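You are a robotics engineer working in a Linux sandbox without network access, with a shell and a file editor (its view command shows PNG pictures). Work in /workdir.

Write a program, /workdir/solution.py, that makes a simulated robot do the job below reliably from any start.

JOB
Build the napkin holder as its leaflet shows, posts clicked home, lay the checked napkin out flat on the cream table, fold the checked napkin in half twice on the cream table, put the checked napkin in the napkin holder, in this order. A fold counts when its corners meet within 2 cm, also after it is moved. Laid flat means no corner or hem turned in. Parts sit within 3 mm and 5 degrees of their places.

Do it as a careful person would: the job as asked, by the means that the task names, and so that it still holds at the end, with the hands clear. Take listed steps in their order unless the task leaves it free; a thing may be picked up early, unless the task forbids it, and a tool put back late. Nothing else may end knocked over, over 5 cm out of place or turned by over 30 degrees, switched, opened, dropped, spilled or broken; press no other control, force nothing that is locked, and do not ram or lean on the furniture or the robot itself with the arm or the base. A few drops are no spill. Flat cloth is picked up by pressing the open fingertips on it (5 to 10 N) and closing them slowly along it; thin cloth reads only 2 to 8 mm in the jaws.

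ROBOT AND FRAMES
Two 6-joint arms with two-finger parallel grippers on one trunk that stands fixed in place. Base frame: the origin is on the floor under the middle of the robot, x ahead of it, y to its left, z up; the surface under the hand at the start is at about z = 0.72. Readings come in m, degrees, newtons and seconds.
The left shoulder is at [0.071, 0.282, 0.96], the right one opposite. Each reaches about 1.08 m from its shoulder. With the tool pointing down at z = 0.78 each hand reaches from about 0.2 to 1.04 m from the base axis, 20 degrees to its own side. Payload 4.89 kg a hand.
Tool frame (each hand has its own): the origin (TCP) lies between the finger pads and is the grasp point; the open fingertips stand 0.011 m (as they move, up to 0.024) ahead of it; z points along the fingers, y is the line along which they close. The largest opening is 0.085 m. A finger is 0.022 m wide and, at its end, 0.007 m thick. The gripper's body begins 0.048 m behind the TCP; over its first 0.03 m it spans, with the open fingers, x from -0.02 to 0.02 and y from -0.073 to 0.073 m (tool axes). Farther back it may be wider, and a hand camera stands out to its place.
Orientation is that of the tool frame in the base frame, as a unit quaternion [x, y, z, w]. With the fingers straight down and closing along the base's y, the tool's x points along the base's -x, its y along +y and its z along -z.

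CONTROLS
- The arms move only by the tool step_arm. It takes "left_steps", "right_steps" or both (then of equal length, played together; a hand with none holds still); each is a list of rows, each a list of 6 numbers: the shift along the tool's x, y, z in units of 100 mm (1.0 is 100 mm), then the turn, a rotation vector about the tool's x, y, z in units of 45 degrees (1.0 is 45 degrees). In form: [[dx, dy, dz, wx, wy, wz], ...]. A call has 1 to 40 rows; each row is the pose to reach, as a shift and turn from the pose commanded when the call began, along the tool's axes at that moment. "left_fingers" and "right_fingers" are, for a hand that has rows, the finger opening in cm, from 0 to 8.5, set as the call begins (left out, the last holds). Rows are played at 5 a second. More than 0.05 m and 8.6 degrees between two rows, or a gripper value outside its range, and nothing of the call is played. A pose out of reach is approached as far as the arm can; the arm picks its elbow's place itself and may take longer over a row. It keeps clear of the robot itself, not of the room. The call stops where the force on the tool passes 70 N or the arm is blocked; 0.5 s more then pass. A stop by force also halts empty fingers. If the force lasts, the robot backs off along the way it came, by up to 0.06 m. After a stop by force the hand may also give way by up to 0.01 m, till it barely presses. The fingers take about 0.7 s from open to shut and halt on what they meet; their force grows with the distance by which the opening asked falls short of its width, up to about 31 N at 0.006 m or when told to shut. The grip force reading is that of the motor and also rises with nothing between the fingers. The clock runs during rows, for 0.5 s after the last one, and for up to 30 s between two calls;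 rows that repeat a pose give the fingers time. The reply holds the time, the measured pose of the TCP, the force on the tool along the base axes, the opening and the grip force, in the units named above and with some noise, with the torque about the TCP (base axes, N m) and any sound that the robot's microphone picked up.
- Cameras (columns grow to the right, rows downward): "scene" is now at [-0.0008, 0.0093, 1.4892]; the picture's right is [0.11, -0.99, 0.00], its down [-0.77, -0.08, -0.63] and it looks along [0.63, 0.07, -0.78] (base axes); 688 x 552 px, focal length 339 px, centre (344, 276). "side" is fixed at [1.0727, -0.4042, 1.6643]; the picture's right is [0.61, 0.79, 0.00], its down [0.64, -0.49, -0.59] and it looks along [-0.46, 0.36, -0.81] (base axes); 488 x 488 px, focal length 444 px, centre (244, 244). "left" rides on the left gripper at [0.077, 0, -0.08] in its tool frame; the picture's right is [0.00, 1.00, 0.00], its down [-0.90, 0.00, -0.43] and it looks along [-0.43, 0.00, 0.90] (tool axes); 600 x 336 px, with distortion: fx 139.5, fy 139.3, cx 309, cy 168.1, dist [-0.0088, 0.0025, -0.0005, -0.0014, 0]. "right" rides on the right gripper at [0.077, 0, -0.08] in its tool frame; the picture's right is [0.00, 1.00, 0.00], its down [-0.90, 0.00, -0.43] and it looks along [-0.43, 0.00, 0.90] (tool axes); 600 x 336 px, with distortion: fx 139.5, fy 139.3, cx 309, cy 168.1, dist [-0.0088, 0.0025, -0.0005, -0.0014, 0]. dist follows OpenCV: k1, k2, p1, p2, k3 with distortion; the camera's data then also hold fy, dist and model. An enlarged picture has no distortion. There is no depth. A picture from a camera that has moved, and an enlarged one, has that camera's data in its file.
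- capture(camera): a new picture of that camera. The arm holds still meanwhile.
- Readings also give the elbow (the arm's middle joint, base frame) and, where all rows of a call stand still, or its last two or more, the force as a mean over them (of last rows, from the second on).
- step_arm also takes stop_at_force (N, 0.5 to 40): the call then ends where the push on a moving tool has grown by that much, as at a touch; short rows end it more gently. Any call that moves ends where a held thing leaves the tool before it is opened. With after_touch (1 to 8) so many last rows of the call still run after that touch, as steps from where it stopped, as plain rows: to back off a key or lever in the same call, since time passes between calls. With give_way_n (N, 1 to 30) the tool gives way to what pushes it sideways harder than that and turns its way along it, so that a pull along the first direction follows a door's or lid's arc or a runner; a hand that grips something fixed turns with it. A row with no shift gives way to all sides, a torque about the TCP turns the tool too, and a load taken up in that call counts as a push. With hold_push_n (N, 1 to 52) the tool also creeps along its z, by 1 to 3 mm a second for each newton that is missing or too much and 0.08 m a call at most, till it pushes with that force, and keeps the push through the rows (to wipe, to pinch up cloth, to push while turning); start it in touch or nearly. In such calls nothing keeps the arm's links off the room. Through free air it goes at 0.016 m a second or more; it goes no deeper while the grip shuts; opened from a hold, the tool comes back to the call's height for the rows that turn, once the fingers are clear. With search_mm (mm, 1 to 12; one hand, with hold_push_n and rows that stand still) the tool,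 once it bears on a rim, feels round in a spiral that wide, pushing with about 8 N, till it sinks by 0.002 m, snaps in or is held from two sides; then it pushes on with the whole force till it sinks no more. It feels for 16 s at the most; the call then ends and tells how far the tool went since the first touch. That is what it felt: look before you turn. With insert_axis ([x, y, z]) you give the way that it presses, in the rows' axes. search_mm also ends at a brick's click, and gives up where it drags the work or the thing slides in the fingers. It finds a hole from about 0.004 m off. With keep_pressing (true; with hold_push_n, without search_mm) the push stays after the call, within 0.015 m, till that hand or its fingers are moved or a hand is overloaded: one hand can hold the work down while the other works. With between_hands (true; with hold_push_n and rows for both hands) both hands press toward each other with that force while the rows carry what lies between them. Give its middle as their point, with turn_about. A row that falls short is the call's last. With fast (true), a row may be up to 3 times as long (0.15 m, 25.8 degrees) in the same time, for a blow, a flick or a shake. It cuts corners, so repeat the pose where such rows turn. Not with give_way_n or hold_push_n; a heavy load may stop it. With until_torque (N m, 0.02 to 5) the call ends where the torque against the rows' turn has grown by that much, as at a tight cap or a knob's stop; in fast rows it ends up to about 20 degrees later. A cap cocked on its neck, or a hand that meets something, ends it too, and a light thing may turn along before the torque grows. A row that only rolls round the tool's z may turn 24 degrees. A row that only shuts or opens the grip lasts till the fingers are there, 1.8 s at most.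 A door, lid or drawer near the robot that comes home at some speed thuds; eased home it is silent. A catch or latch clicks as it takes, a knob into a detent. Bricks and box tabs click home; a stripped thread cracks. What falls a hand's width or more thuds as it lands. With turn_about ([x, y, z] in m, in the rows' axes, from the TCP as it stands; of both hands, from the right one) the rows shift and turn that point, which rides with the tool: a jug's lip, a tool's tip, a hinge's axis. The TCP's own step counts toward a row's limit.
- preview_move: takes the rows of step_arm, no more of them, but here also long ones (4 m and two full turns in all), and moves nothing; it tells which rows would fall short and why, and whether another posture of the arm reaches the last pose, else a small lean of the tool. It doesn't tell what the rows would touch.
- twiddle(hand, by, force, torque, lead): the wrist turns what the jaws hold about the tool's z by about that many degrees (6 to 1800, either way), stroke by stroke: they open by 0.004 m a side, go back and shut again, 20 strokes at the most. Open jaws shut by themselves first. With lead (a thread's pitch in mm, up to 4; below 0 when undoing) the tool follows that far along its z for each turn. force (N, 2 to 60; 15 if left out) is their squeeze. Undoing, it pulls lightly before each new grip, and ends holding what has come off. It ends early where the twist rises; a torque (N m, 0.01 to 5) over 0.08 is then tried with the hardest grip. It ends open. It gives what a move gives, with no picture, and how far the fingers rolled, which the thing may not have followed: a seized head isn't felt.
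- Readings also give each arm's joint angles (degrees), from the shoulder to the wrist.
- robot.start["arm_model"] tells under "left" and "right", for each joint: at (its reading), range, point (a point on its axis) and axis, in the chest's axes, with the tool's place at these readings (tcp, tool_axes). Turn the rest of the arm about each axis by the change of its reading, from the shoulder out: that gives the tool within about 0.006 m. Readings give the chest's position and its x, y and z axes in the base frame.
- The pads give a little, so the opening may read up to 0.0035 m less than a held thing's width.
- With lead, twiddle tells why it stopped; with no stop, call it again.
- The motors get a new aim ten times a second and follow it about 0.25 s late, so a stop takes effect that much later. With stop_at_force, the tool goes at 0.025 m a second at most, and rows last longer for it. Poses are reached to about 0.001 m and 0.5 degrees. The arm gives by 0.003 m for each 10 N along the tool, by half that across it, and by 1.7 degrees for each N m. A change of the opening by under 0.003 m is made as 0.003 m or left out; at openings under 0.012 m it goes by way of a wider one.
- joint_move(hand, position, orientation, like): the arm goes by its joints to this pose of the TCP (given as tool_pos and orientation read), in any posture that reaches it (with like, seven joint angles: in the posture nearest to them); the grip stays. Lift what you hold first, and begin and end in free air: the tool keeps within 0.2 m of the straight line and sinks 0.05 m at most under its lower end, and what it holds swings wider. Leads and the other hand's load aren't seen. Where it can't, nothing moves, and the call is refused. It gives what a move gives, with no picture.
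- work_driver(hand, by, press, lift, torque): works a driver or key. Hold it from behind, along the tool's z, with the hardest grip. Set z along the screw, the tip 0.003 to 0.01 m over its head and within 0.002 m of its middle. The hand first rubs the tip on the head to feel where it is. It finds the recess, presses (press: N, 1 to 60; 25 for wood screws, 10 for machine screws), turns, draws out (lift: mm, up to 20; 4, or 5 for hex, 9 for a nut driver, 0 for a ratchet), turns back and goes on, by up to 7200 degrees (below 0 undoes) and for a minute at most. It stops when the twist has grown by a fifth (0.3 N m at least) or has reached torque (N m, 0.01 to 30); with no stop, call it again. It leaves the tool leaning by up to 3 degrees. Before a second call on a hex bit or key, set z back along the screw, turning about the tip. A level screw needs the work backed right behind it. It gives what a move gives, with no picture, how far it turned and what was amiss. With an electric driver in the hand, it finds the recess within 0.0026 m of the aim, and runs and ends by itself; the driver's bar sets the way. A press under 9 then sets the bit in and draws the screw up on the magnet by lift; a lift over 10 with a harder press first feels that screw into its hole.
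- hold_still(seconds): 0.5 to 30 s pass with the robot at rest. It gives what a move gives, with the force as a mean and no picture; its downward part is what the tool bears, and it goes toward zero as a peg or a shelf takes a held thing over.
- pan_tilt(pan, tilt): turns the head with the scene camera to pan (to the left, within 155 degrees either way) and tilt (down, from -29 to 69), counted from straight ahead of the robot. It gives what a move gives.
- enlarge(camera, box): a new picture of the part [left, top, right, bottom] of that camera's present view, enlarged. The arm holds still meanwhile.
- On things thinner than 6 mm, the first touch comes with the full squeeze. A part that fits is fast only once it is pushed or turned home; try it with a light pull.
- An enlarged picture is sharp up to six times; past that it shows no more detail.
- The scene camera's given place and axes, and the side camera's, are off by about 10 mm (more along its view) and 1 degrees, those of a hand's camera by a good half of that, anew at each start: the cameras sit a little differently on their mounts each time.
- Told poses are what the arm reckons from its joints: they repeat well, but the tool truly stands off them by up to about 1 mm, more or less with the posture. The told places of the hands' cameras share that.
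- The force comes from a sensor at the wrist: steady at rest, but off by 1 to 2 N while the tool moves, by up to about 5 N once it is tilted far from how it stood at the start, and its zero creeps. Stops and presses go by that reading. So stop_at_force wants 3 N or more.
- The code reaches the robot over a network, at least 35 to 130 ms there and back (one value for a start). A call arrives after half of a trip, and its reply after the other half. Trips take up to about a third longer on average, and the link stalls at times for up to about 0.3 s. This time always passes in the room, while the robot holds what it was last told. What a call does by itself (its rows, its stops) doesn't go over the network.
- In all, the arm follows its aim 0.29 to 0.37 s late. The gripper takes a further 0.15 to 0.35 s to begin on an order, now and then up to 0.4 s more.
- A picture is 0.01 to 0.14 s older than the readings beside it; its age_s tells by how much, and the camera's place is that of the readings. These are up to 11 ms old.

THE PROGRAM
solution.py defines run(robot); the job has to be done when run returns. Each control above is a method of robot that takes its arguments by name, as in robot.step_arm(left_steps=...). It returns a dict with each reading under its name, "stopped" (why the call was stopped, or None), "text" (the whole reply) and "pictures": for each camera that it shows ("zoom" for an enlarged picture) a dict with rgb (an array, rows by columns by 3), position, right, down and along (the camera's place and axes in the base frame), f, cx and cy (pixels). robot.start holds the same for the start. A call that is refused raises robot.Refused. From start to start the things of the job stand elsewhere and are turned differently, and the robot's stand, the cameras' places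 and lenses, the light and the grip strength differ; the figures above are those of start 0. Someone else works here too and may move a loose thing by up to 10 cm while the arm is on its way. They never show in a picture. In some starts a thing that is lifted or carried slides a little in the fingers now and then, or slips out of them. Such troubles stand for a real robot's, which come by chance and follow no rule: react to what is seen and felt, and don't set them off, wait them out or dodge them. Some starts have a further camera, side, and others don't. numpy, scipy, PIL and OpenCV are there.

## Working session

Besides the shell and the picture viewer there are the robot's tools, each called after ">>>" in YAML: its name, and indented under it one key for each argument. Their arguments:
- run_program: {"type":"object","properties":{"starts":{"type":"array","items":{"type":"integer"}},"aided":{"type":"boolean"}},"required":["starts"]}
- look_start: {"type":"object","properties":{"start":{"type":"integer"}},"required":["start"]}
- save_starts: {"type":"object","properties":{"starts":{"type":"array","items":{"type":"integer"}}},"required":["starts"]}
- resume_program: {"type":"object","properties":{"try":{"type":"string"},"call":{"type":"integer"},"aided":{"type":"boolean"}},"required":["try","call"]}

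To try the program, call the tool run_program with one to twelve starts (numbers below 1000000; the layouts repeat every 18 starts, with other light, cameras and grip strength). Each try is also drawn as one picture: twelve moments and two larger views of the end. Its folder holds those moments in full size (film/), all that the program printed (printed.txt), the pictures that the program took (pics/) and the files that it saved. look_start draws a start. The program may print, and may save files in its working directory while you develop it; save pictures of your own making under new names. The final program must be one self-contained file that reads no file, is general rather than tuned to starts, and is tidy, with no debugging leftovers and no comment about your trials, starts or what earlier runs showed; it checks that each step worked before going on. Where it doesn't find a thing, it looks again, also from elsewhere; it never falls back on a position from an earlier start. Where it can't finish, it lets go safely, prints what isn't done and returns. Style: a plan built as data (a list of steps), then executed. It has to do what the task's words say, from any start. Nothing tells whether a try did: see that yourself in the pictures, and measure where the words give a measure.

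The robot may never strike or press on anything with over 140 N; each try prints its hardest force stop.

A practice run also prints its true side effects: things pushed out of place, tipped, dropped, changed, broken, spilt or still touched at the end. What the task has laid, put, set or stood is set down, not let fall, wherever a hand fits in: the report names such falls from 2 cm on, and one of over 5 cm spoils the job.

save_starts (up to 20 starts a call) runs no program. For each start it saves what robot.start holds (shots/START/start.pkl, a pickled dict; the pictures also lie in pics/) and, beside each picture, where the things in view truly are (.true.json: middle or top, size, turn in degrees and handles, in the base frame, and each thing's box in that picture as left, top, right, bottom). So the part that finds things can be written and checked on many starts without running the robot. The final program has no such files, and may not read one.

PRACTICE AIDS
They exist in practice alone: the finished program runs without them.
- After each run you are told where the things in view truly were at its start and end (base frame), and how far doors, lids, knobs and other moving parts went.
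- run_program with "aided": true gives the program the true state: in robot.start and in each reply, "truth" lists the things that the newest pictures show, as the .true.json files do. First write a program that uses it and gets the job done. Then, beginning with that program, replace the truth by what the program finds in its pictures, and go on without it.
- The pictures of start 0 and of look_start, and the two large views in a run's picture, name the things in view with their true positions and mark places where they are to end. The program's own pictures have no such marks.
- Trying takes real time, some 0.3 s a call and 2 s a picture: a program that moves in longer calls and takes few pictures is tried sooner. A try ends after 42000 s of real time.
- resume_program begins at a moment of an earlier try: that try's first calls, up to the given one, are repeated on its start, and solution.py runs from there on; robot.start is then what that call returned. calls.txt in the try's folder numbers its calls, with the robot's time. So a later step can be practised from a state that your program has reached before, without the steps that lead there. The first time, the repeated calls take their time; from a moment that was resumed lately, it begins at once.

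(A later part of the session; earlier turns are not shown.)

```bash
cd /workdir; wc -l src/*.py
```

```text
   290 src/bench.py
   513 src/build.py
    74 src/cl0.py
    52 src/cl1.py
   542 src/cloth.py
   243 src/core.py
    50 src/d1.py
   138 src/dev.py
    82 src/dev0.py
    21 src/e1.py
    24 src/e10.py
    18 src/e11.py
    19 src/e12.py
    40 src/e13.py
    37 src/e14.py
    27 src/e15.py
    42 src/e16.py
    38 src/e17.py
    42 src/e18.py
    31 src/e19.py
    16 src/e2.py
    48 src/e20.py
    16 src/e21.py
    79 src/e22.py
     5 src/e23.py
    59 src/e24.py
    98 src/e25.py
   102 src/e26.py
    12 src/e27.py
    80 src/e28.py
     8 src/e29.py
    26 src/e3.py
    17 src/e4.py
    19 src/e5.py
    14 src/e6.py
    36 src/e7.py
    35 src/e8.py
    17 src/e9.py
    72 src/eye.py
    92 src/face.py
   158 src/find.py
   156 src/fit.py
   347 src/flat.py
   258 src/fold.py
   331 src/hands.py
    14 src/m1.py
    14 src/m2.py
    65 src/main.py
   128 src/outline.py
    75 src/page.py
    78 src/room.py
    34 src/rs.py
  4832 total
```

```bash
cd /workdir; cat src/hands.py
```

```text
# ---------------------------------------------------------------- hands on cloth

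PUSH, STILL = 6, np.zeros(3)
NARROW, IRON, WIDE, TWO_LAYERS = 0.014, 0.07, 0.084, 0.00225
# Two fingertips, `bite` apart along `across`, stand about `point`; the hand moves by `drag` while they work.
# A `single` hold is to take only the uppermost of several layers.
Hold = collections.namedtuple("Hold", "point across drag bite single", defaults=(False,))


def look_down(bench, middle, distance, half=None):
    """A picture from as straight above the place as either hand's camera can get."""
    options, blocks = [], bench.blocks()
    for hand, yaw, lean in itertools.product(HANDS, (0, 90, -90, 170, -170), range(0, 60, 10)):
        root = bench.rig.arms[hand].root
        axes = turn(direction(heading(middle - root) - 90), lean) @ facing(yaw)
        tool = bench.eyes[hand].aim(middle, distance, axes, 0.07)
        if bench.room(hand, tool, 0.085, blocks) > 0.02:
            options.append((lean + abs(yaw) / 40 + 3 * norm(middle - root), hand, tool))
    if not options:
        raise Trouble("no camera gets over that place")
    _, hand, tool = min(options, key=lambda option: option[0])
    bench.take_over(hand)
    bench.travel(hand, tool, fingers=0.085)
    return bench.eyes[hand].look(None if half is None else area(middle, half, 0))


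def on_holder(bench, points, margin=0.0):
    return np.abs(apply(np.linalg.inv(bench.holder), points)[..., :2]).max(-1) < SLAB.half[0] + margin


def ground(bench, point):
    """The point on what bears the cloth there: the holder's plate or the table."""
    return at_height(point, PLATE_TOP if on_holder(bench, point) else TABLE)


def see_napkin(bench):
    """The napkin's outline; where it is not all in view, the camera follows it or searches."""
    places = [bench.spot + LEFT * y for y in (0, 0.3, -0.3, -0.6)]
    middle = places[1] if bench.napkin is None else bench.napkin
    distance, half = (0.42, 0.15) if len(bench.hems) == 2 else (0.46, 0.255)

    def allowed(points):
        hidden = (points[..., 0] > bench.back + 0.01) & (points[..., 1] < bench.back_end - 0.03)
        return (inside(bench.table, points) > -0.02) & ~hidden

    for _ in range(7):
        view = look_down(bench, middle, distance, half)
        napkin, whole = trace(view, ground(bench, middle), allowed)
        dbg_cloth(bench, view, napkin, whole)
        if whole and norm(napkin.middle - middle) < 0.12:
            bench.napkin = at_height(napkin.middle, TABLE)
            return napkin
        if napkin is None and not places:
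            break
        middle = places.pop(0) if napkin is None else at_height(napkin.middle, TABLE)
        distance = min(distance + 0.04, 0.56)
        half = 0.55 * distance
    raise Trouble("the napkin does not show")


def last_seen(bench):
    napkin, bench.seen = bench.seen or see_napkin(bench), None
    return napkin


def leaning(way, degrees):
    """The turn that swings the fingertips back against that way."""
    return turn(direction(heading(way) + 90), degrees)


def fingertips(bench, hand):
    return apply(bench.rig.tool(hand), UP * tip_reach(bench.rig.opening(hand)))


def present(bench, hands):
    return {hand: bench.rig.tool(hand) for hand in hands}


def raised(tools, height, aside=STILL):
    return {hand: shifted(tool, UP * height + aside) for hand, tool in tools.items()}


def dragged(tools, holds):
    return {hand: shifted(tool, holds[hand].drag) for hand, tool in tools.items()}


def reaching(bench, hand, point, axes, most=60):
    """Like touching, with the tool swung out of these axes as little as the arm needs, by `most` degrees at most."""
    arm, tools = bench.rig.arms[hand], []
    pivot = direction(heading(point - arm.root) - 90)
    for swing in (swing for swing in (0, 10, -10, 20, -20, 30, 40, 50, 60) if swing <= most):
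        tools.append(touching(point, turn(pivot, swing) @ axes))
        if arm.margin(tools[-1]) > 10:
            return tools[-1]
    return max(tools, key=arm.margin)


def contacts(bench, hand, hold):
    """The poses, cheapest first with their cost, that put both fingertips down for that hold."""
    found, arm, blocks = [], bench.rig.arms[hand], bench.blocks()[1:]
    for side, tilt in itertools.product((90, -90), (0, 8, -8, 15, -15, 28, -28, 40, -40)):
        axes = facing(heading(hold.across) + side, tilt)
        tool = touching(ground(bench, hold.point - axes[:, 0] * 0.011 * np.sign(tilt)), axes, hold.bite)
        room = min(bench.room(hand, shifted(tool, shift + UP * 0.005), max(hold.bite, 0.06), blocks)
                   for shift in (STILL, UP * 0.1, hold.drag * 1.3, hold.drag + UP * 0.1)[:4 if hold.drag.any() else 2])
        if room > 0.002:
            found.append((abs(tilt) / 20 + (arm.yaw(tool) / 250) ** 2 + max(0, 12 - arm.margin(tool)) / 8 + 20 * max(0, 0.02 - room), tool))
    return sorted(found, key=lambda contact: contact[0])


def takes(bench, holds, gap=0.012):
    """The cheapest ways, as (cost, tools), in which one hand or both can take their holds and stay that far apart."""
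    found = {}
    choices = itertools.product(*(contacts(bench, hand, hold)[:14] for hand, hold in holds.items()))
    for cost, choice in sorted(((sum(cost for cost, _ in choice), choice) for choice in choices), key=lambda item: item[0]):
        tools = {hand: tool for hand, (_, tool) in zip(holds, choice)}
        sides = tuple(tool[:3, 1] @ holds[hand].across > 0 for hand, tool in tools.items())
        if sides not in found and (len(tools) == 1 or min(apart(bench, tools), apart(bench, dragged(tools, holds))) > gap):
            found[sides] = cost, tools
    return list(found.values())


def either_hand(first, second):
    """The ways to share two holds between the hands without crossing the arms much."""
    return [dict(zip(HANDS, pair)) for pair in ((first, second), (second, first)) if unit(pair[0].point - pair[1].point)[1] > -0.28]


def shared_out(bench, holds):
    """Deals the holds out in turns, to both hands at once where they stay well apart, as (tools, holds)."""
    while holds:
        first, holds = holds[0], holds[1:]
        shares = [{hand: first} for hand in HANDS] + [pair for hold in holds for pair in either_hand(first, hold)]
        turns = [(cost + (len(share) == 1) * (0.8 + 0.5 * all(tool[2, 3] > TABLE + 0.2 for tool in present(bench, share).values())),
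                  tools, share) for share in shares for cost, tools in takes(bench, share, 0.05)[:1]]
        if turns:
            _, tools, share = min(turns, key=lambda option: option[0])
            holds = [hold for hold in holds if not any(hold is taken for taken in share.values())]
            yield tools, share


def passes(bench, start, stops, blocks):
    """Can the hands go on from the start through the stops, each a pose by hand, without winding a wrist round?"""
    arms, legs = bench.rig.arms, []
    for stop in stops:
        for hand, tool in stop.items():
            if arms[hand].margin(tool) < 6 or abs(arms[hand].yaw(tool) - arms[hand].yaw(start[hand])) > 100:
                return False
            if bench.room(hand, tool, 0.02, blocks[1:] if apply(tool, UP * TIP)[2] < TABLE + 0.02 else blocks) < 0.001:
                return False
            legs.append((hand, start[hand], tool))
        if len(stop) == 2 and apart(bench, stop) < 0.004:
            return False
        start = stop
    return all(bench.room(hand, arms[hand].line(begin, end)[0](0.5), 0.02, blocks[1:]) > 0 for hand, begin, end in legs)


def held_line(tools):
    """The middle, on the table, between the shut fingertips, and the way from there to those of the first hand."""
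    tips = [at_height(apply(tool, UP * TIP), TABLE) for tool in tools.values()]
    return (tips[0] + tips[-1]) / 2, (tips[0] - tips[-1]) / 2


def swung(bench, tools, place, spin, way=AHEAD, lean=0.0, spread=0.0, slack=20):
    """The hands moved as one to that place: turned about the vertical by `spin`, leaned, and each by `spread` farther
    from the other. Where an arm needs it, its hand swings out of that lean by up to `slack`."""
    half = held_line(tools)[1]
    half = turn(UP, spin) @ (half + unit(half) * spread)
    return {hand: reaching(bench, hand, place + half * SIDES[hand], leaning(way, lean) @ turn(UP, spin) @ tool[:3, :3], slack)
            for hand, tool in tools.items()}


def move_hands(bench, stops, speed, **options):
    """Move through the stops, each a tool pose by hand."""
    return bench.rig.follow({hand: [stop[hand] for stop in stops] for hand in stops[0]}, speed=speed, **options)


def glide(bench, stops, speed, **options):
    """Move through the stops and make sure that the hands arrive."""
    reply = move_hands(bench, stops, speed, **options)
    if reply["stopped"] or any(norm(bench.rig.place(hand) - tool[:3, 3]) > 0.01 for hand, tool in stops[-1].items()):
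        raise Trouble(f"the hands did not get there: {reply['stopped']}")


def hover(bench, tools, holds):
    """Bring one hand or both to 0.1 m over these poses; two hands come in together, each from its own side."""
    rig, blocks, above = bench.rig, bench.blocks(), raised(tools, 0.1)
    if len(tools) == 1:
        hand, = tools
        bench.take_over(hand)
        return bench.travel(hand, above[hand], fingers=holds[hand].bite)
    for hand in sorted(HANDS, key=lambda hand: SIDES[hand] * rig.place(hand)[1]):
        aside = (shifted(above[hand], (LEFT * SIDES[hand] + UP / 3) * y) for y in (0.12, 0.08, 0.04))
        bench.travel(hand, next((tool for tool in aside if bench.room(hand, tool, 0.06, blocks) > 0.005), above[hand]),
                     fingers=holds[hand].bite)
    glide(bench, [above], 0.15)


def check_unmoved(bench, hand, napkin):
    """Make sure, from close by, that the napkin still lies as it was seen."""
    view, rim = bench.eyes[hand].look(napkin.rim), napkin.rim[::5]
    rim = rim[np.linalg.norm(rim - fingertips(bench, hand), axis=1) < 0.22]
    inward = np.array([unit(napkin.middle - point) for point in rim])
    within, beyond = blueness(view, rim + inward * 0.018), blueness(view, rim - inward * 0.022)
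    wrong = np.sum(within < 0.1) + np.sum(beyond > 0.35)
    note('unmoved', wrong, np.isfinite(within).sum())
    if wrong > 0.25 * np.isfinite(within).sum() + 2:
        raise Trouble("the napkin is no longer where it was")


def press_on(bench, tools, push, slant=STILL):
    """Lower the fingertips to these poses, moving by `slant` as they come down, till they press on the cloth."""
    glide(bench, [raised(tools, 0.025, -slant)], 0.12)
    move_hands(bench, [raised(tools, 0.002)], 0.025, stop_at_force=6)
    bench.rig.stay(list(tools), 4, hold_push_n=push)


def holding(bench, hand):
    return 0.0002 < bench.rig.opening(hand) < 0.018


def pinch(bench, tools, holds, push, slant=STILL):
    """Pinch the cloth up; tells whether all these hands have caught it."""
    rig = bench.rig
    press_on(bench, tools, push, slant)
    longest, bench.pinches = max(norm(hold.drag) for hold in holds.values()), sorted({*bench.pinches, *tools})
    if move_hands(bench, [dragged(present(bench, tools), holds)], max(longest / 4, 0.001),
                  rest=1 if longest else 4, fingers=0.008, hold_push_n=push)["stopped"]:
        raise Trouble("the fingers met something hard while they shut")
    # The fingers shut tight only once they no longer bear hard on the table; where the cloth has halted them, they start anew.
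    rig.follow({hand: [shifted(rig.tool(hand), UP * 0.00065 * max(rig.force(hand)[2] - 1.5, push - 2))] for hand in tools},
               rest=4, fingers=0)
    for openings in ((0,), (0.006, 0)):
        weak = [hand for hand in tools if rig.state[hand + "_gripper_force"] < 14]
        for opening in openings if weak else ():
            note('weak', [(rig.opening(hand), rig.state[hand + '_gripper_force']) for hand in weak])
            rig.stay(weak, 4, fingers=opening)
    note('pinch', [(rig.opening(hand), rig.state[hand + '_gripper_force']) for hand in tools])
    return all(holding(bench, hand) for hand in tools)


def ironing(tool, middle):
    """How a hand moves while it opens, so that the finger nearer to the napkin's middle stays where it is."""
    across = unit(at_height(tool[:3, 1], 0))
    return across * np.clip(2 * across @ unit(apply(tool, UP * TIP) - middle), -1, 1) * (IRON / 2 + 0.002)


def withdrawn(tools):
    return {hand: shifted(tool, UP * 0.05 - tool[:3, 2] * 0.03) for hand, tool in tools.items()}


def iron_out(bench, hands, middle):
    """Open these pinches on the table, so that the fingers smooth the gathered cloth away from its middle where there is room."""
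    blocks, ends = bench.blocks()[1:], {}
    bench.rig.stay(hands, 5, hold_push_n=PUSH)
    for hand, tool in present(bench, hands).items():
        end = shifted(tool, ironing(tool, middle))
        ends[hand] = end if bench.room(hand, end, IRON, blocks) > 0 else tool
    longest = max(norm(end[:3, 3] - bench.rig.place(hand)) for hand, end in ends.items())
    move_hands(bench, [ends], max(0.005, longest / 2), rest=2, fingers=IRON, hold_push_n=PUSH)
    bench.pinches = [hand for hand in bench.pinches if hand not in hands]
    move_hands(bench, [raised(present(bench, hands), 0.015), withdrawn(present(bench, hands))], 0.12)


def release(bench, opening, stops):
    """Open the fingers and draw them off the cloth through the stops."""
    bench.rig.stay(bench.pinches, 4, fingers=opening)
    bench.pinches = []
    move_hands(bench, stops, 0.1)


def carry(bench, stops, speed, **options):
    """Move the cloth through the stops."""
    glide(bench, stops, speed, **options)
    if not all(holding(bench, hand) for hand in stops[0]):
        raise Trouble("the cloth has slipped from the fingers")


def draw_taut(bench, most):
    """Move the hands apart, each by `most` at most, till the cloth pulls; tells how far each is to stay out."""
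    before = held_line(present(bench, HANDS))[1]
    bench.rig.follow({hand: [shifted(bench.rig.tool(hand), unit(before) * side * most)] for hand, side in SIDES.items()},
                     speed=0.025, stop_at_force=3)
    after = held_line(present(bench, HANDS))[1]
    note('span', round(2 * norm(before), 3), round(2 * norm(after), 3))
    return max(0.0, norm(after) - norm(before) - 0.003)


def lift_off(bench, hands):
    """Raise the hands well clear, so that no cloth stays caught on a finger; arms that lie close together draw apart."""
    rig, blocks, ends = bench.rig, bench.blocks(), {}
    close = apart(bench, present(bench, HANDS)) < 0.08
    for hand in HANDS if close else hands:
        home, rise = unit(at_height(rig.arms[hand].root - rig.place(hand), 0)), max(0, TABLE + 0.24 - rig.place(hand)[2])
        options = [shifted(rig.tool(hand), UP * rise + home * back + LEFT * SIDES[hand] * 0.08 * close)
                   for back in (0.06 * close, 0.1, 0.18, 0, -0.05)]
        ends[hand] = max(options, key=lambda tool: min(bench.room(hand, tool, WIDE, blocks), 0.01))
    move_hands(bench, [ends], 0.15)


def draw_back(bench, hands):
    for hand in hands:
        if bench.rig.place(hand)[2] < TABLE + 0.1:
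            move_hands(bench, [withdrawn(present(bench, [hand]))], 0.1)
    if hands:
        lift_off(bench, hands)
    for hand in hands:
        bench.park(hand)


def lay_down(bench, hands):
    """Let the cloth that hangs from these hands sink onto the free spot."""
    tools = present(bench, hands)
    middle, half = held_line(tools)
    height = max(0.25, max(fingertips(bench, hand)[2] for hand in hands) - TABLE)
    bench.napkin, bench.trail = bench.spot, None
    for place in (middle + UP * height, bench.spot + UP * height, bench.spot + UP * 0.03):
        move_hands(bench, [{hand: reaching(bench, hand, place + half * SIDES[hand], facing(bench.rig.arms[hand].yaw(tool)))
                            for hand, tool in tools.items()}], 0.15)


def free_hands(bench):
    """Lay down whatever cloth the hands still hold, let go and draw the hands back."""
    laden = [hand for hand in bench.pinches if holding(bench, hand)]
    if any(fingertips(bench, hand)[2] > TABLE + 0.06 for hand in laden):
        draw_back(bench, [hand for hand in HANDS if hand not in laden])
        lay_down(bench, laden)
    if bench.pinches:
        release(bench, 0.035, [raised(present(bench, bench.pinches), 0.05)])
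    draw_back(bench, HANDS)
```

```bash
cd /workdir; cat src/fold.py
```

```text
# ---------------------------------------------------------------- folding the napkin

FIRM, HALF, GATHER = 14, 0.156, 0.08
# Stops as (way from the middle of the folded napkin's place, height, share of the lean).
LANDING = ((-0.17, 0.18, 0), (-0.16, 0.142, 0), (-0.065, 0.103, 0), (0.018, 0.027, 0.57), (0.048, 0.008, 1))
LEAVING = ((0.088, 0.024, 0.85), (0.09, 0.12, 0.3))
Fold = collections.namedtuple("Fold", "cost holds tools spin way centre lean")


def line_pinches(bench, ends, acrosses, gaps=(0.012,)):
    """The ways for both hands to pinch at the two ends of a line with those gaps between them, as (cost, holds, tools)."""
    pairs = either_hand(*(Hold(end, across, STILL, GATHER) for end, across in zip(ends, acrosses)))
    return list({cost: (cost, holds, tools) for holds in pairs for gap in gaps for cost, tools in takes(bench, holds, gap)}.values())


def swinging(bench, tools, place, spin, height, spread=0.0):
    """The stops that carry the hanging napkin to that place and turn it on the way."""
    start = held_line(tools)[0]
    for share in np.linspace(0, 1, 2 + int(abs(spin) / 25))[:-1]:
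        yield swung(bench, tools, start + share * (at_height(place, TABLE) - start) + UP * height, share * spin, spread=spread)


def fold_course(bench, plan, tools, spread=0.0):
    """The stops that hang the halves up, those that draw them onto the table, the front one underneath, and those
    that take the open fingers off them."""
    def along(path):
        return (swung(bench, tools, plan.centre + plan.way * s + UP * z, plan.spin, plan.way, plan.lean * leaned, spread)
                for s, z, leaned in path)

    return swinging(bench, tools, plan.centre + plan.way * LANDING[0][0], plan.spin, 0.18, spread), along(LANDING), along(LEAVING)


def best_fold(bench, starts, width, sequel):
    """The cheapest fold that the arms can do, or None. `starts` holds (cost, holds, tools, front); `sequel` tells the cost
    of the next step for a napkin that was drawn that way onto that place."""
    blocks, plans, known, best = bench.blocks(), [], {}, None
    for angle, x, y in itertools.product(range(0, 360, 30), (0, -0.04, -0.08, 0.05), (0, -0.05, 0.06, 0.12)):
        way, centre = direction(angle), bench.spot + vec(x, y, 0)
        if clearance(bench, rim_of(centre - way * 0.035, way, HALF + 0.08, width), blocks[1:]) > 0.01:
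            for (cost, holds, tools, front), lean in itertools.product(starts, (35, 20)):
                spin = wrap(angle - heading(front))
                if abs(spin) < 115:
                    cost += 2 * norm(centre - bench.spot) + abs(spin) / 200 + abs(wrap(angle, 90)) / 200 + (35 - lean) / 20
                    plans.append(Fold(cost, holds, tools, spin, way, centre, lean))
    for plan in sorted(plans, key=lambda plan: plan.cost):
        if best is not None and plan.cost > best.cost - 0.1:
            break
        key = id(plan.centre)
        if plan.cost + known.get(key, 0) < (best.cost if best else np.inf) and passes(
                bench, plan.tools, itertools.chain(*fold_course(bench, plan, plan.tools)), blocks):
            if key not in known:
                known[key] = sequel(plan.centre, plan.way)
            if plan.cost + known[key] < (best.cost if best else np.inf):
                best = plan._replace(cost=plan.cost + known[key])
    return best


def first_fold(bench, napkin):
    """The plan for the first fold. A corner that curls up could get tucked in if its half landed underneath."""
    starts, curls = [], [max(0, gap - 0.002) for gap, _, _ in napkin.gaps()[:4]]
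    for k in range(2):
        a, b, c, d = np.roll(napkin.corners, -k, 0)
        ends = np.array([a + b, d + c]) / 2
        inward = unit(ends[1] - ends[0]) * 0.03
        front = np.cross(UP, inward) * np.sign(np.cross(UP, inward) @ (b - a))
        risks = max(curls[k + 1], curls[k + 2]), max(curls[k], curls[k - 1])
        for cost, holds, tools in line_pinches(bench, ends + (inward, -inward), (unit(b - a), unit(c - d)), (0.012, 0.07)):
            starts += [(0.5 * cost + 60 * risk, holds, tools, front * sense) for risk, sense in zip(risks, (1, -1))]

    def sequel(centre, way):
        pinches = line_pinches(bench, centre + np.outer((1, -1), way) * (HALF / 2 - 0.015), [np.cross(UP, way)] * 2)
        return 2 * max(0.05, min((cost for cost, _, _ in pinches), default=np.inf) - 0.7)

    return best_fold(bench, starts, SIDE, sequel)


def second_fold(bench, napkin):
    middle, long, short = napkin.box()
    ends = np.array([np.mean([napkin.edge(middle + short * k, long * sense) for k in (-0.3, 0.3)], axis=0) for sense in (1, -1)])
    edges = np.array([napkin.edge(ends.mean(0), short * sense) for sense in (1, -1)])
    inward, across = unit(edges[1] - edges[0]) * 0.012, unit(ends[0] - ends[1])
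    starts = [(0.7 * cost, holds, tools, np.cross(UP, inward) * sense)
              for cost, holds, tools in line_pinches(bench, edges + (inward, -inward), (across, across)) for sense in (1, -1)]

    def sequel(centre, way):
        plan = best_stowing(bench, centre + way * HALF / 2, way)
        return np.inf if plan is None else plan.cost

    return best_fold(bench, starts, SIDE / 2, sequel)


def last_fold(bench, napkin):
    """Where the middle of the quartered napkin's newest fold would lie if it lay flat, and the way in which it faces."""
    middle, long, short = napkin.box()
    front = unit(min((long, -long, short, -short), key=lambda side: unit(side) @ bench.hems[-1]))
    return max(napkin.edge(middle, front), napkin.edge(middle, -front) + front * SIDE / 2, key=lambda edge: edge @ front), front


def stripe_offset(view, point, across, along):
    """How far from the point, along `across`, the clearest white stripe lies, or None; it is looked at over the stretch `along`."""
    offsets = np.arange(-0.024, 0.0245, 0.001)
    places = point + np.outer(offsets, across)[:, None] + np.outer(np.linspace(0, 1, 15), along)
    profile = ndimage.gaussian_filter1d(np.median(view.sample(view.project(places), view.logs[..., 0]), axis=1), 1.5)
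    ridge = profile[7:-7] - np.maximum(profile[:-14], profile[14:])
    weights = np.maximum(ridge - ridge.max() / 2, 0)
    return float(offsets[7:-7] @ weights / weights.sum()) if ridge.max() > 0.12 else None


def centred(bench, napkin, hand, tool, hold):
    """The tool pose moved along its closing line, so that the stripe along the napkin's middle lies midway between the fingers."""
    inward = unit(napkin.middle - hold.point)
    offset = stripe_offset(bench.eyes[hand].look(area(hold.point, 0.06, 0)), hold.point, hold.across, inward * 0.025)
    note('centred', hand, offset)
    if offset is None:
        raise Trouble("the napkin's middle stripe does not show where it should")
    return shifted(tool, hold.across * offset)


def take_fold(bench, napkin, plan):
    """Pinch all the napkin's layers as the plan says; tells the ways in which its open sides will face once it is turned."""
    if plan is None:
        raise Spoilt("the napkin does not lie as it should, or not within reach")
    tools, holds, hems = plan.tools, plan.holds, bench.hems
    if not hems and variant('bite1', (0.08, 0.06)) == 0.06:
        holds = {hand: hold._replace(bite=0.06) for hand, hold in holds.items()}
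        tools = {hand: shifted(tool, tool[:3, 2] * (tip_reach(0.08) - tip_reach(0.06))) for hand, tool in tools.items()}
    dbg_plan('fold', tools)
    note('plan', round(plan.cost, 2), 'spin', round(plan.spin), 'way', round(heading(plan.way)))
    hover(bench, tools, holds)
    check_unmoved(bench, next(iter(tools)), napkin)
    if len(tools) == 2:
        tools = {hand: centred(bench, napkin, hand, tool, holds[hand]) for hand, tool in tools.items()}
    # Coming down on a slant, the fingertips lay the edge of the first fold over outward.
    caught = pinch(bench, tools, holds, FIRM if hems else PUSH, -hems[0] * 0.012 if len(hems) == 1 else STILL)
    dbg_even(bench, napkin, holds)
    dbg_hands(bench, 'shut', list(tools))
    if not caught or hems and min(map(bench.rig.opening, tools)) < TWO_LAYERS:
        iron_out(bench, list(tools), napkin.middle)
        raise Trouble("the fingers did not catch all the layers")
    bench.hems = []
    return [turn(UP, plan.spin) @ hem for hem in hems]


def fold(bench, napkin, plan, stretch):
    """Pinch up the middle line, so that the halves hang together, and draw them onto the table."""
    hems, tools = take_fold(bench, napkin, plan), present(bench, HANDS)
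    carry(bench, [next(fold_course(bench, plan, tools)[0])], 0.12)
    lifting, landing, leaving = map(list, fold_course(bench, plan, tools, draw_taut(bench, stretch)))
    dbg_hands(bench, 'hang', HANDS[:1 + len(hems)])
    bench.napkin, bench.trail = plan.centre, -plan.way
    carry(bench, lifting[1:] + landing, 0.1)
    dbg_hands(bench, 'down', HANDS[:1])
    release(bench, 0.022, leaving)
    bench.hems = hems + [-plan.way]
    lift_off(bench, HANDS)
    return see_napkin(bench)


def halved(bench, napkin):
    return len(bench.hems) == 1 and napkin.measures(SIDE, SIDE / 2, OVER)


def quartered(bench, napkin):
    return len(bench.hems) == 2 and napkin.measures(SIDE / 2, SIDE / 2, OVER)


OVER = 0.04


def fold_once(bench):
    napkin = last_seen(bench)
    bench.seen = fold(bench, napkin, first_fold(bench, napkin) if napkin.flat else None, 0.01)
    if not halved(bench, bench.seen):
        raise Spoilt("the halves do not meet")


def fold_again(bench):
    """Where the hands cannot work on the halved napkin side by side, it is first turned to lie lengthwise."""
    napkin = last_seen(bench)
    plan = second_fold(bench, napkin) if halved(bench, napkin) else None
    if halved(bench, napkin) and (plan is None or plan.cost > 1.3):
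        turn_napkin(bench, napkin, bench.spot, -wrap(heading(napkin.box()[1]), 180))
        napkin = see_napkin(bench)
        plan = second_fold(bench, napkin) if halved(bench, napkin) else None
    bench.seen = fold(bench, napkin, plan, 0.004)
    if not quartered(bench, bench.seen):
        raise Spoilt("the quarters do not meet")


# ---------------------------------------------------------------- putting it away

# Stops as (way from the holder's middle, height, lean).
OVER_WALL = ((-0.165, 0.205, 0), (-0.165, 0.158, 0), (-0.1, 0.145, 10), (-0.04, 0.105, 20))
INTO_HOLDER = ((0.01, 0.06, 20), (0.044, 0.032, 15), (0.06, 0.022, 6))
Stowing = collections.namedtuple("Stowing", "cost holds tools spin way")


def stow_course(bench, plan, tools):
    """The stops that hang the folded napkin up and draw it over the holder's side, which bends its end back."""
    middle = at_height(bench.holder[:3, 3], TABLE)
    yield swung(bench, tools, held_line(tools)[0] + UP * 0.07, 0)
    yield from swinging(bench, tools, middle + plan.way * OVER_WALL[0][0], plan.spin, OVER_WALL[0][1])
    for along, z, lean in OVER_WALL + INTO_HOLDER:
        yield swung(bench, tools, middle + plan.way * along + UP * z, plan.spin, plan.way, lean)


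def best_stowing(bench, edge, front):
    """The cheapest way to take the napkin at that place of its last fold, which faces `front`, into the holder."""
    plans, hold, blocks = [], Hold(edge - front * 0.014, front, -front * 0.029, 0.058), bench.blocks()
    for hand, k in itertools.product(HANDS, range(4)):
        way = direction(heading(bench.holder[:3, 0]) + 90 * k)
        # Other things may lie close behind the holder and to its right.
        spin, crowded = wrap(heading(way) - heading(front)), max(0, way[1], -way[0])
        for cost, tool in contacts(bench, hand, hold)[:4]:
            # The outer finger has to reach down to the table while the inner one stands on the cloth.
            tool = touching(apply(tool, UP * tip_reach(hold.bite)), leaning(front, 3) @ tool[:3, :3], hold.bite)
            if min(bench.rig.arms[hand].margin(shifted(tool, UP * height)) for height in (0, 0.1)) > 5:
                plans.append(Stowing(cost + abs(spin) / 400 + crowded, {hand: hold}, {hand: tool}, spin, way))
    return next((plan for plan in sorted(plans, key=lambda plan: plan.cost)
                 if passes(bench, plan.tools, stow_course(bench, plan, dragged(plan.tools, plan.holds)), blocks)), None)


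def stowed(bench, napkin):
    return quartered(bench, napkin) and on_holder(bench, napkin.rim, -0.015).all()


def press_flat(bench, napkin):
    """Lay the newest fold over outward, so that it does not stand up."""
    edge, front = last_fold(bench, napkin)
    for tools, share in shared_out(bench, [Hold(edge - front * 0.028, np.cross(UP, front), STILL, 0.03)]):
        dbg_plan('crease', tools)
        hover(bench, raised(tools, 0, -front * 0.03), share)
        press_on(bench, tools, PUSH, front * 0.03)
        move_hands(bench, [raised(present(bench, tools), 0.08)], 0.12)
        lift_off(bench, tools)
    return see_napkin(bench)


def put_away(bench):
    """Take the napkin by its last fold, where all its layers buckle up together, and lay it in the holder."""
    napkin = last_seen(bench)
    check_holder(bench)
    plan = best_stowing(bench, *last_fold(bench, napkin)) if quartered(bench, napkin) else None
    hems, hands = take_fold(bench, napkin, plan), list(plan.tools)
    stops = list(stow_course(bench, plan, present(bench, hands)))
    carry(bench, stops[:-len(INTO_HOLDER)], 0.1)
    dbg_hands(bench, 'hang', hands)
    bench.napkin = at_height(bench.holder[:3, 3], TABLE)
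    carry(bench, stops[-len(INTO_HOLDER):], 0.025, stop_at_force=15)
    dbg_hands(bench, 'in', hands)
    release(bench, 0.025, [raised(present(bench, hands), height) for height in (0.04, 0.12)])
    bench.hems = hems
    lift_off(bench, hands)
    if not stowed(bench, press_flat(bench, see_napkin(bench))):
        raise Spoilt("the napkin does not lie neatly in the holder")
    dbg_again()
```

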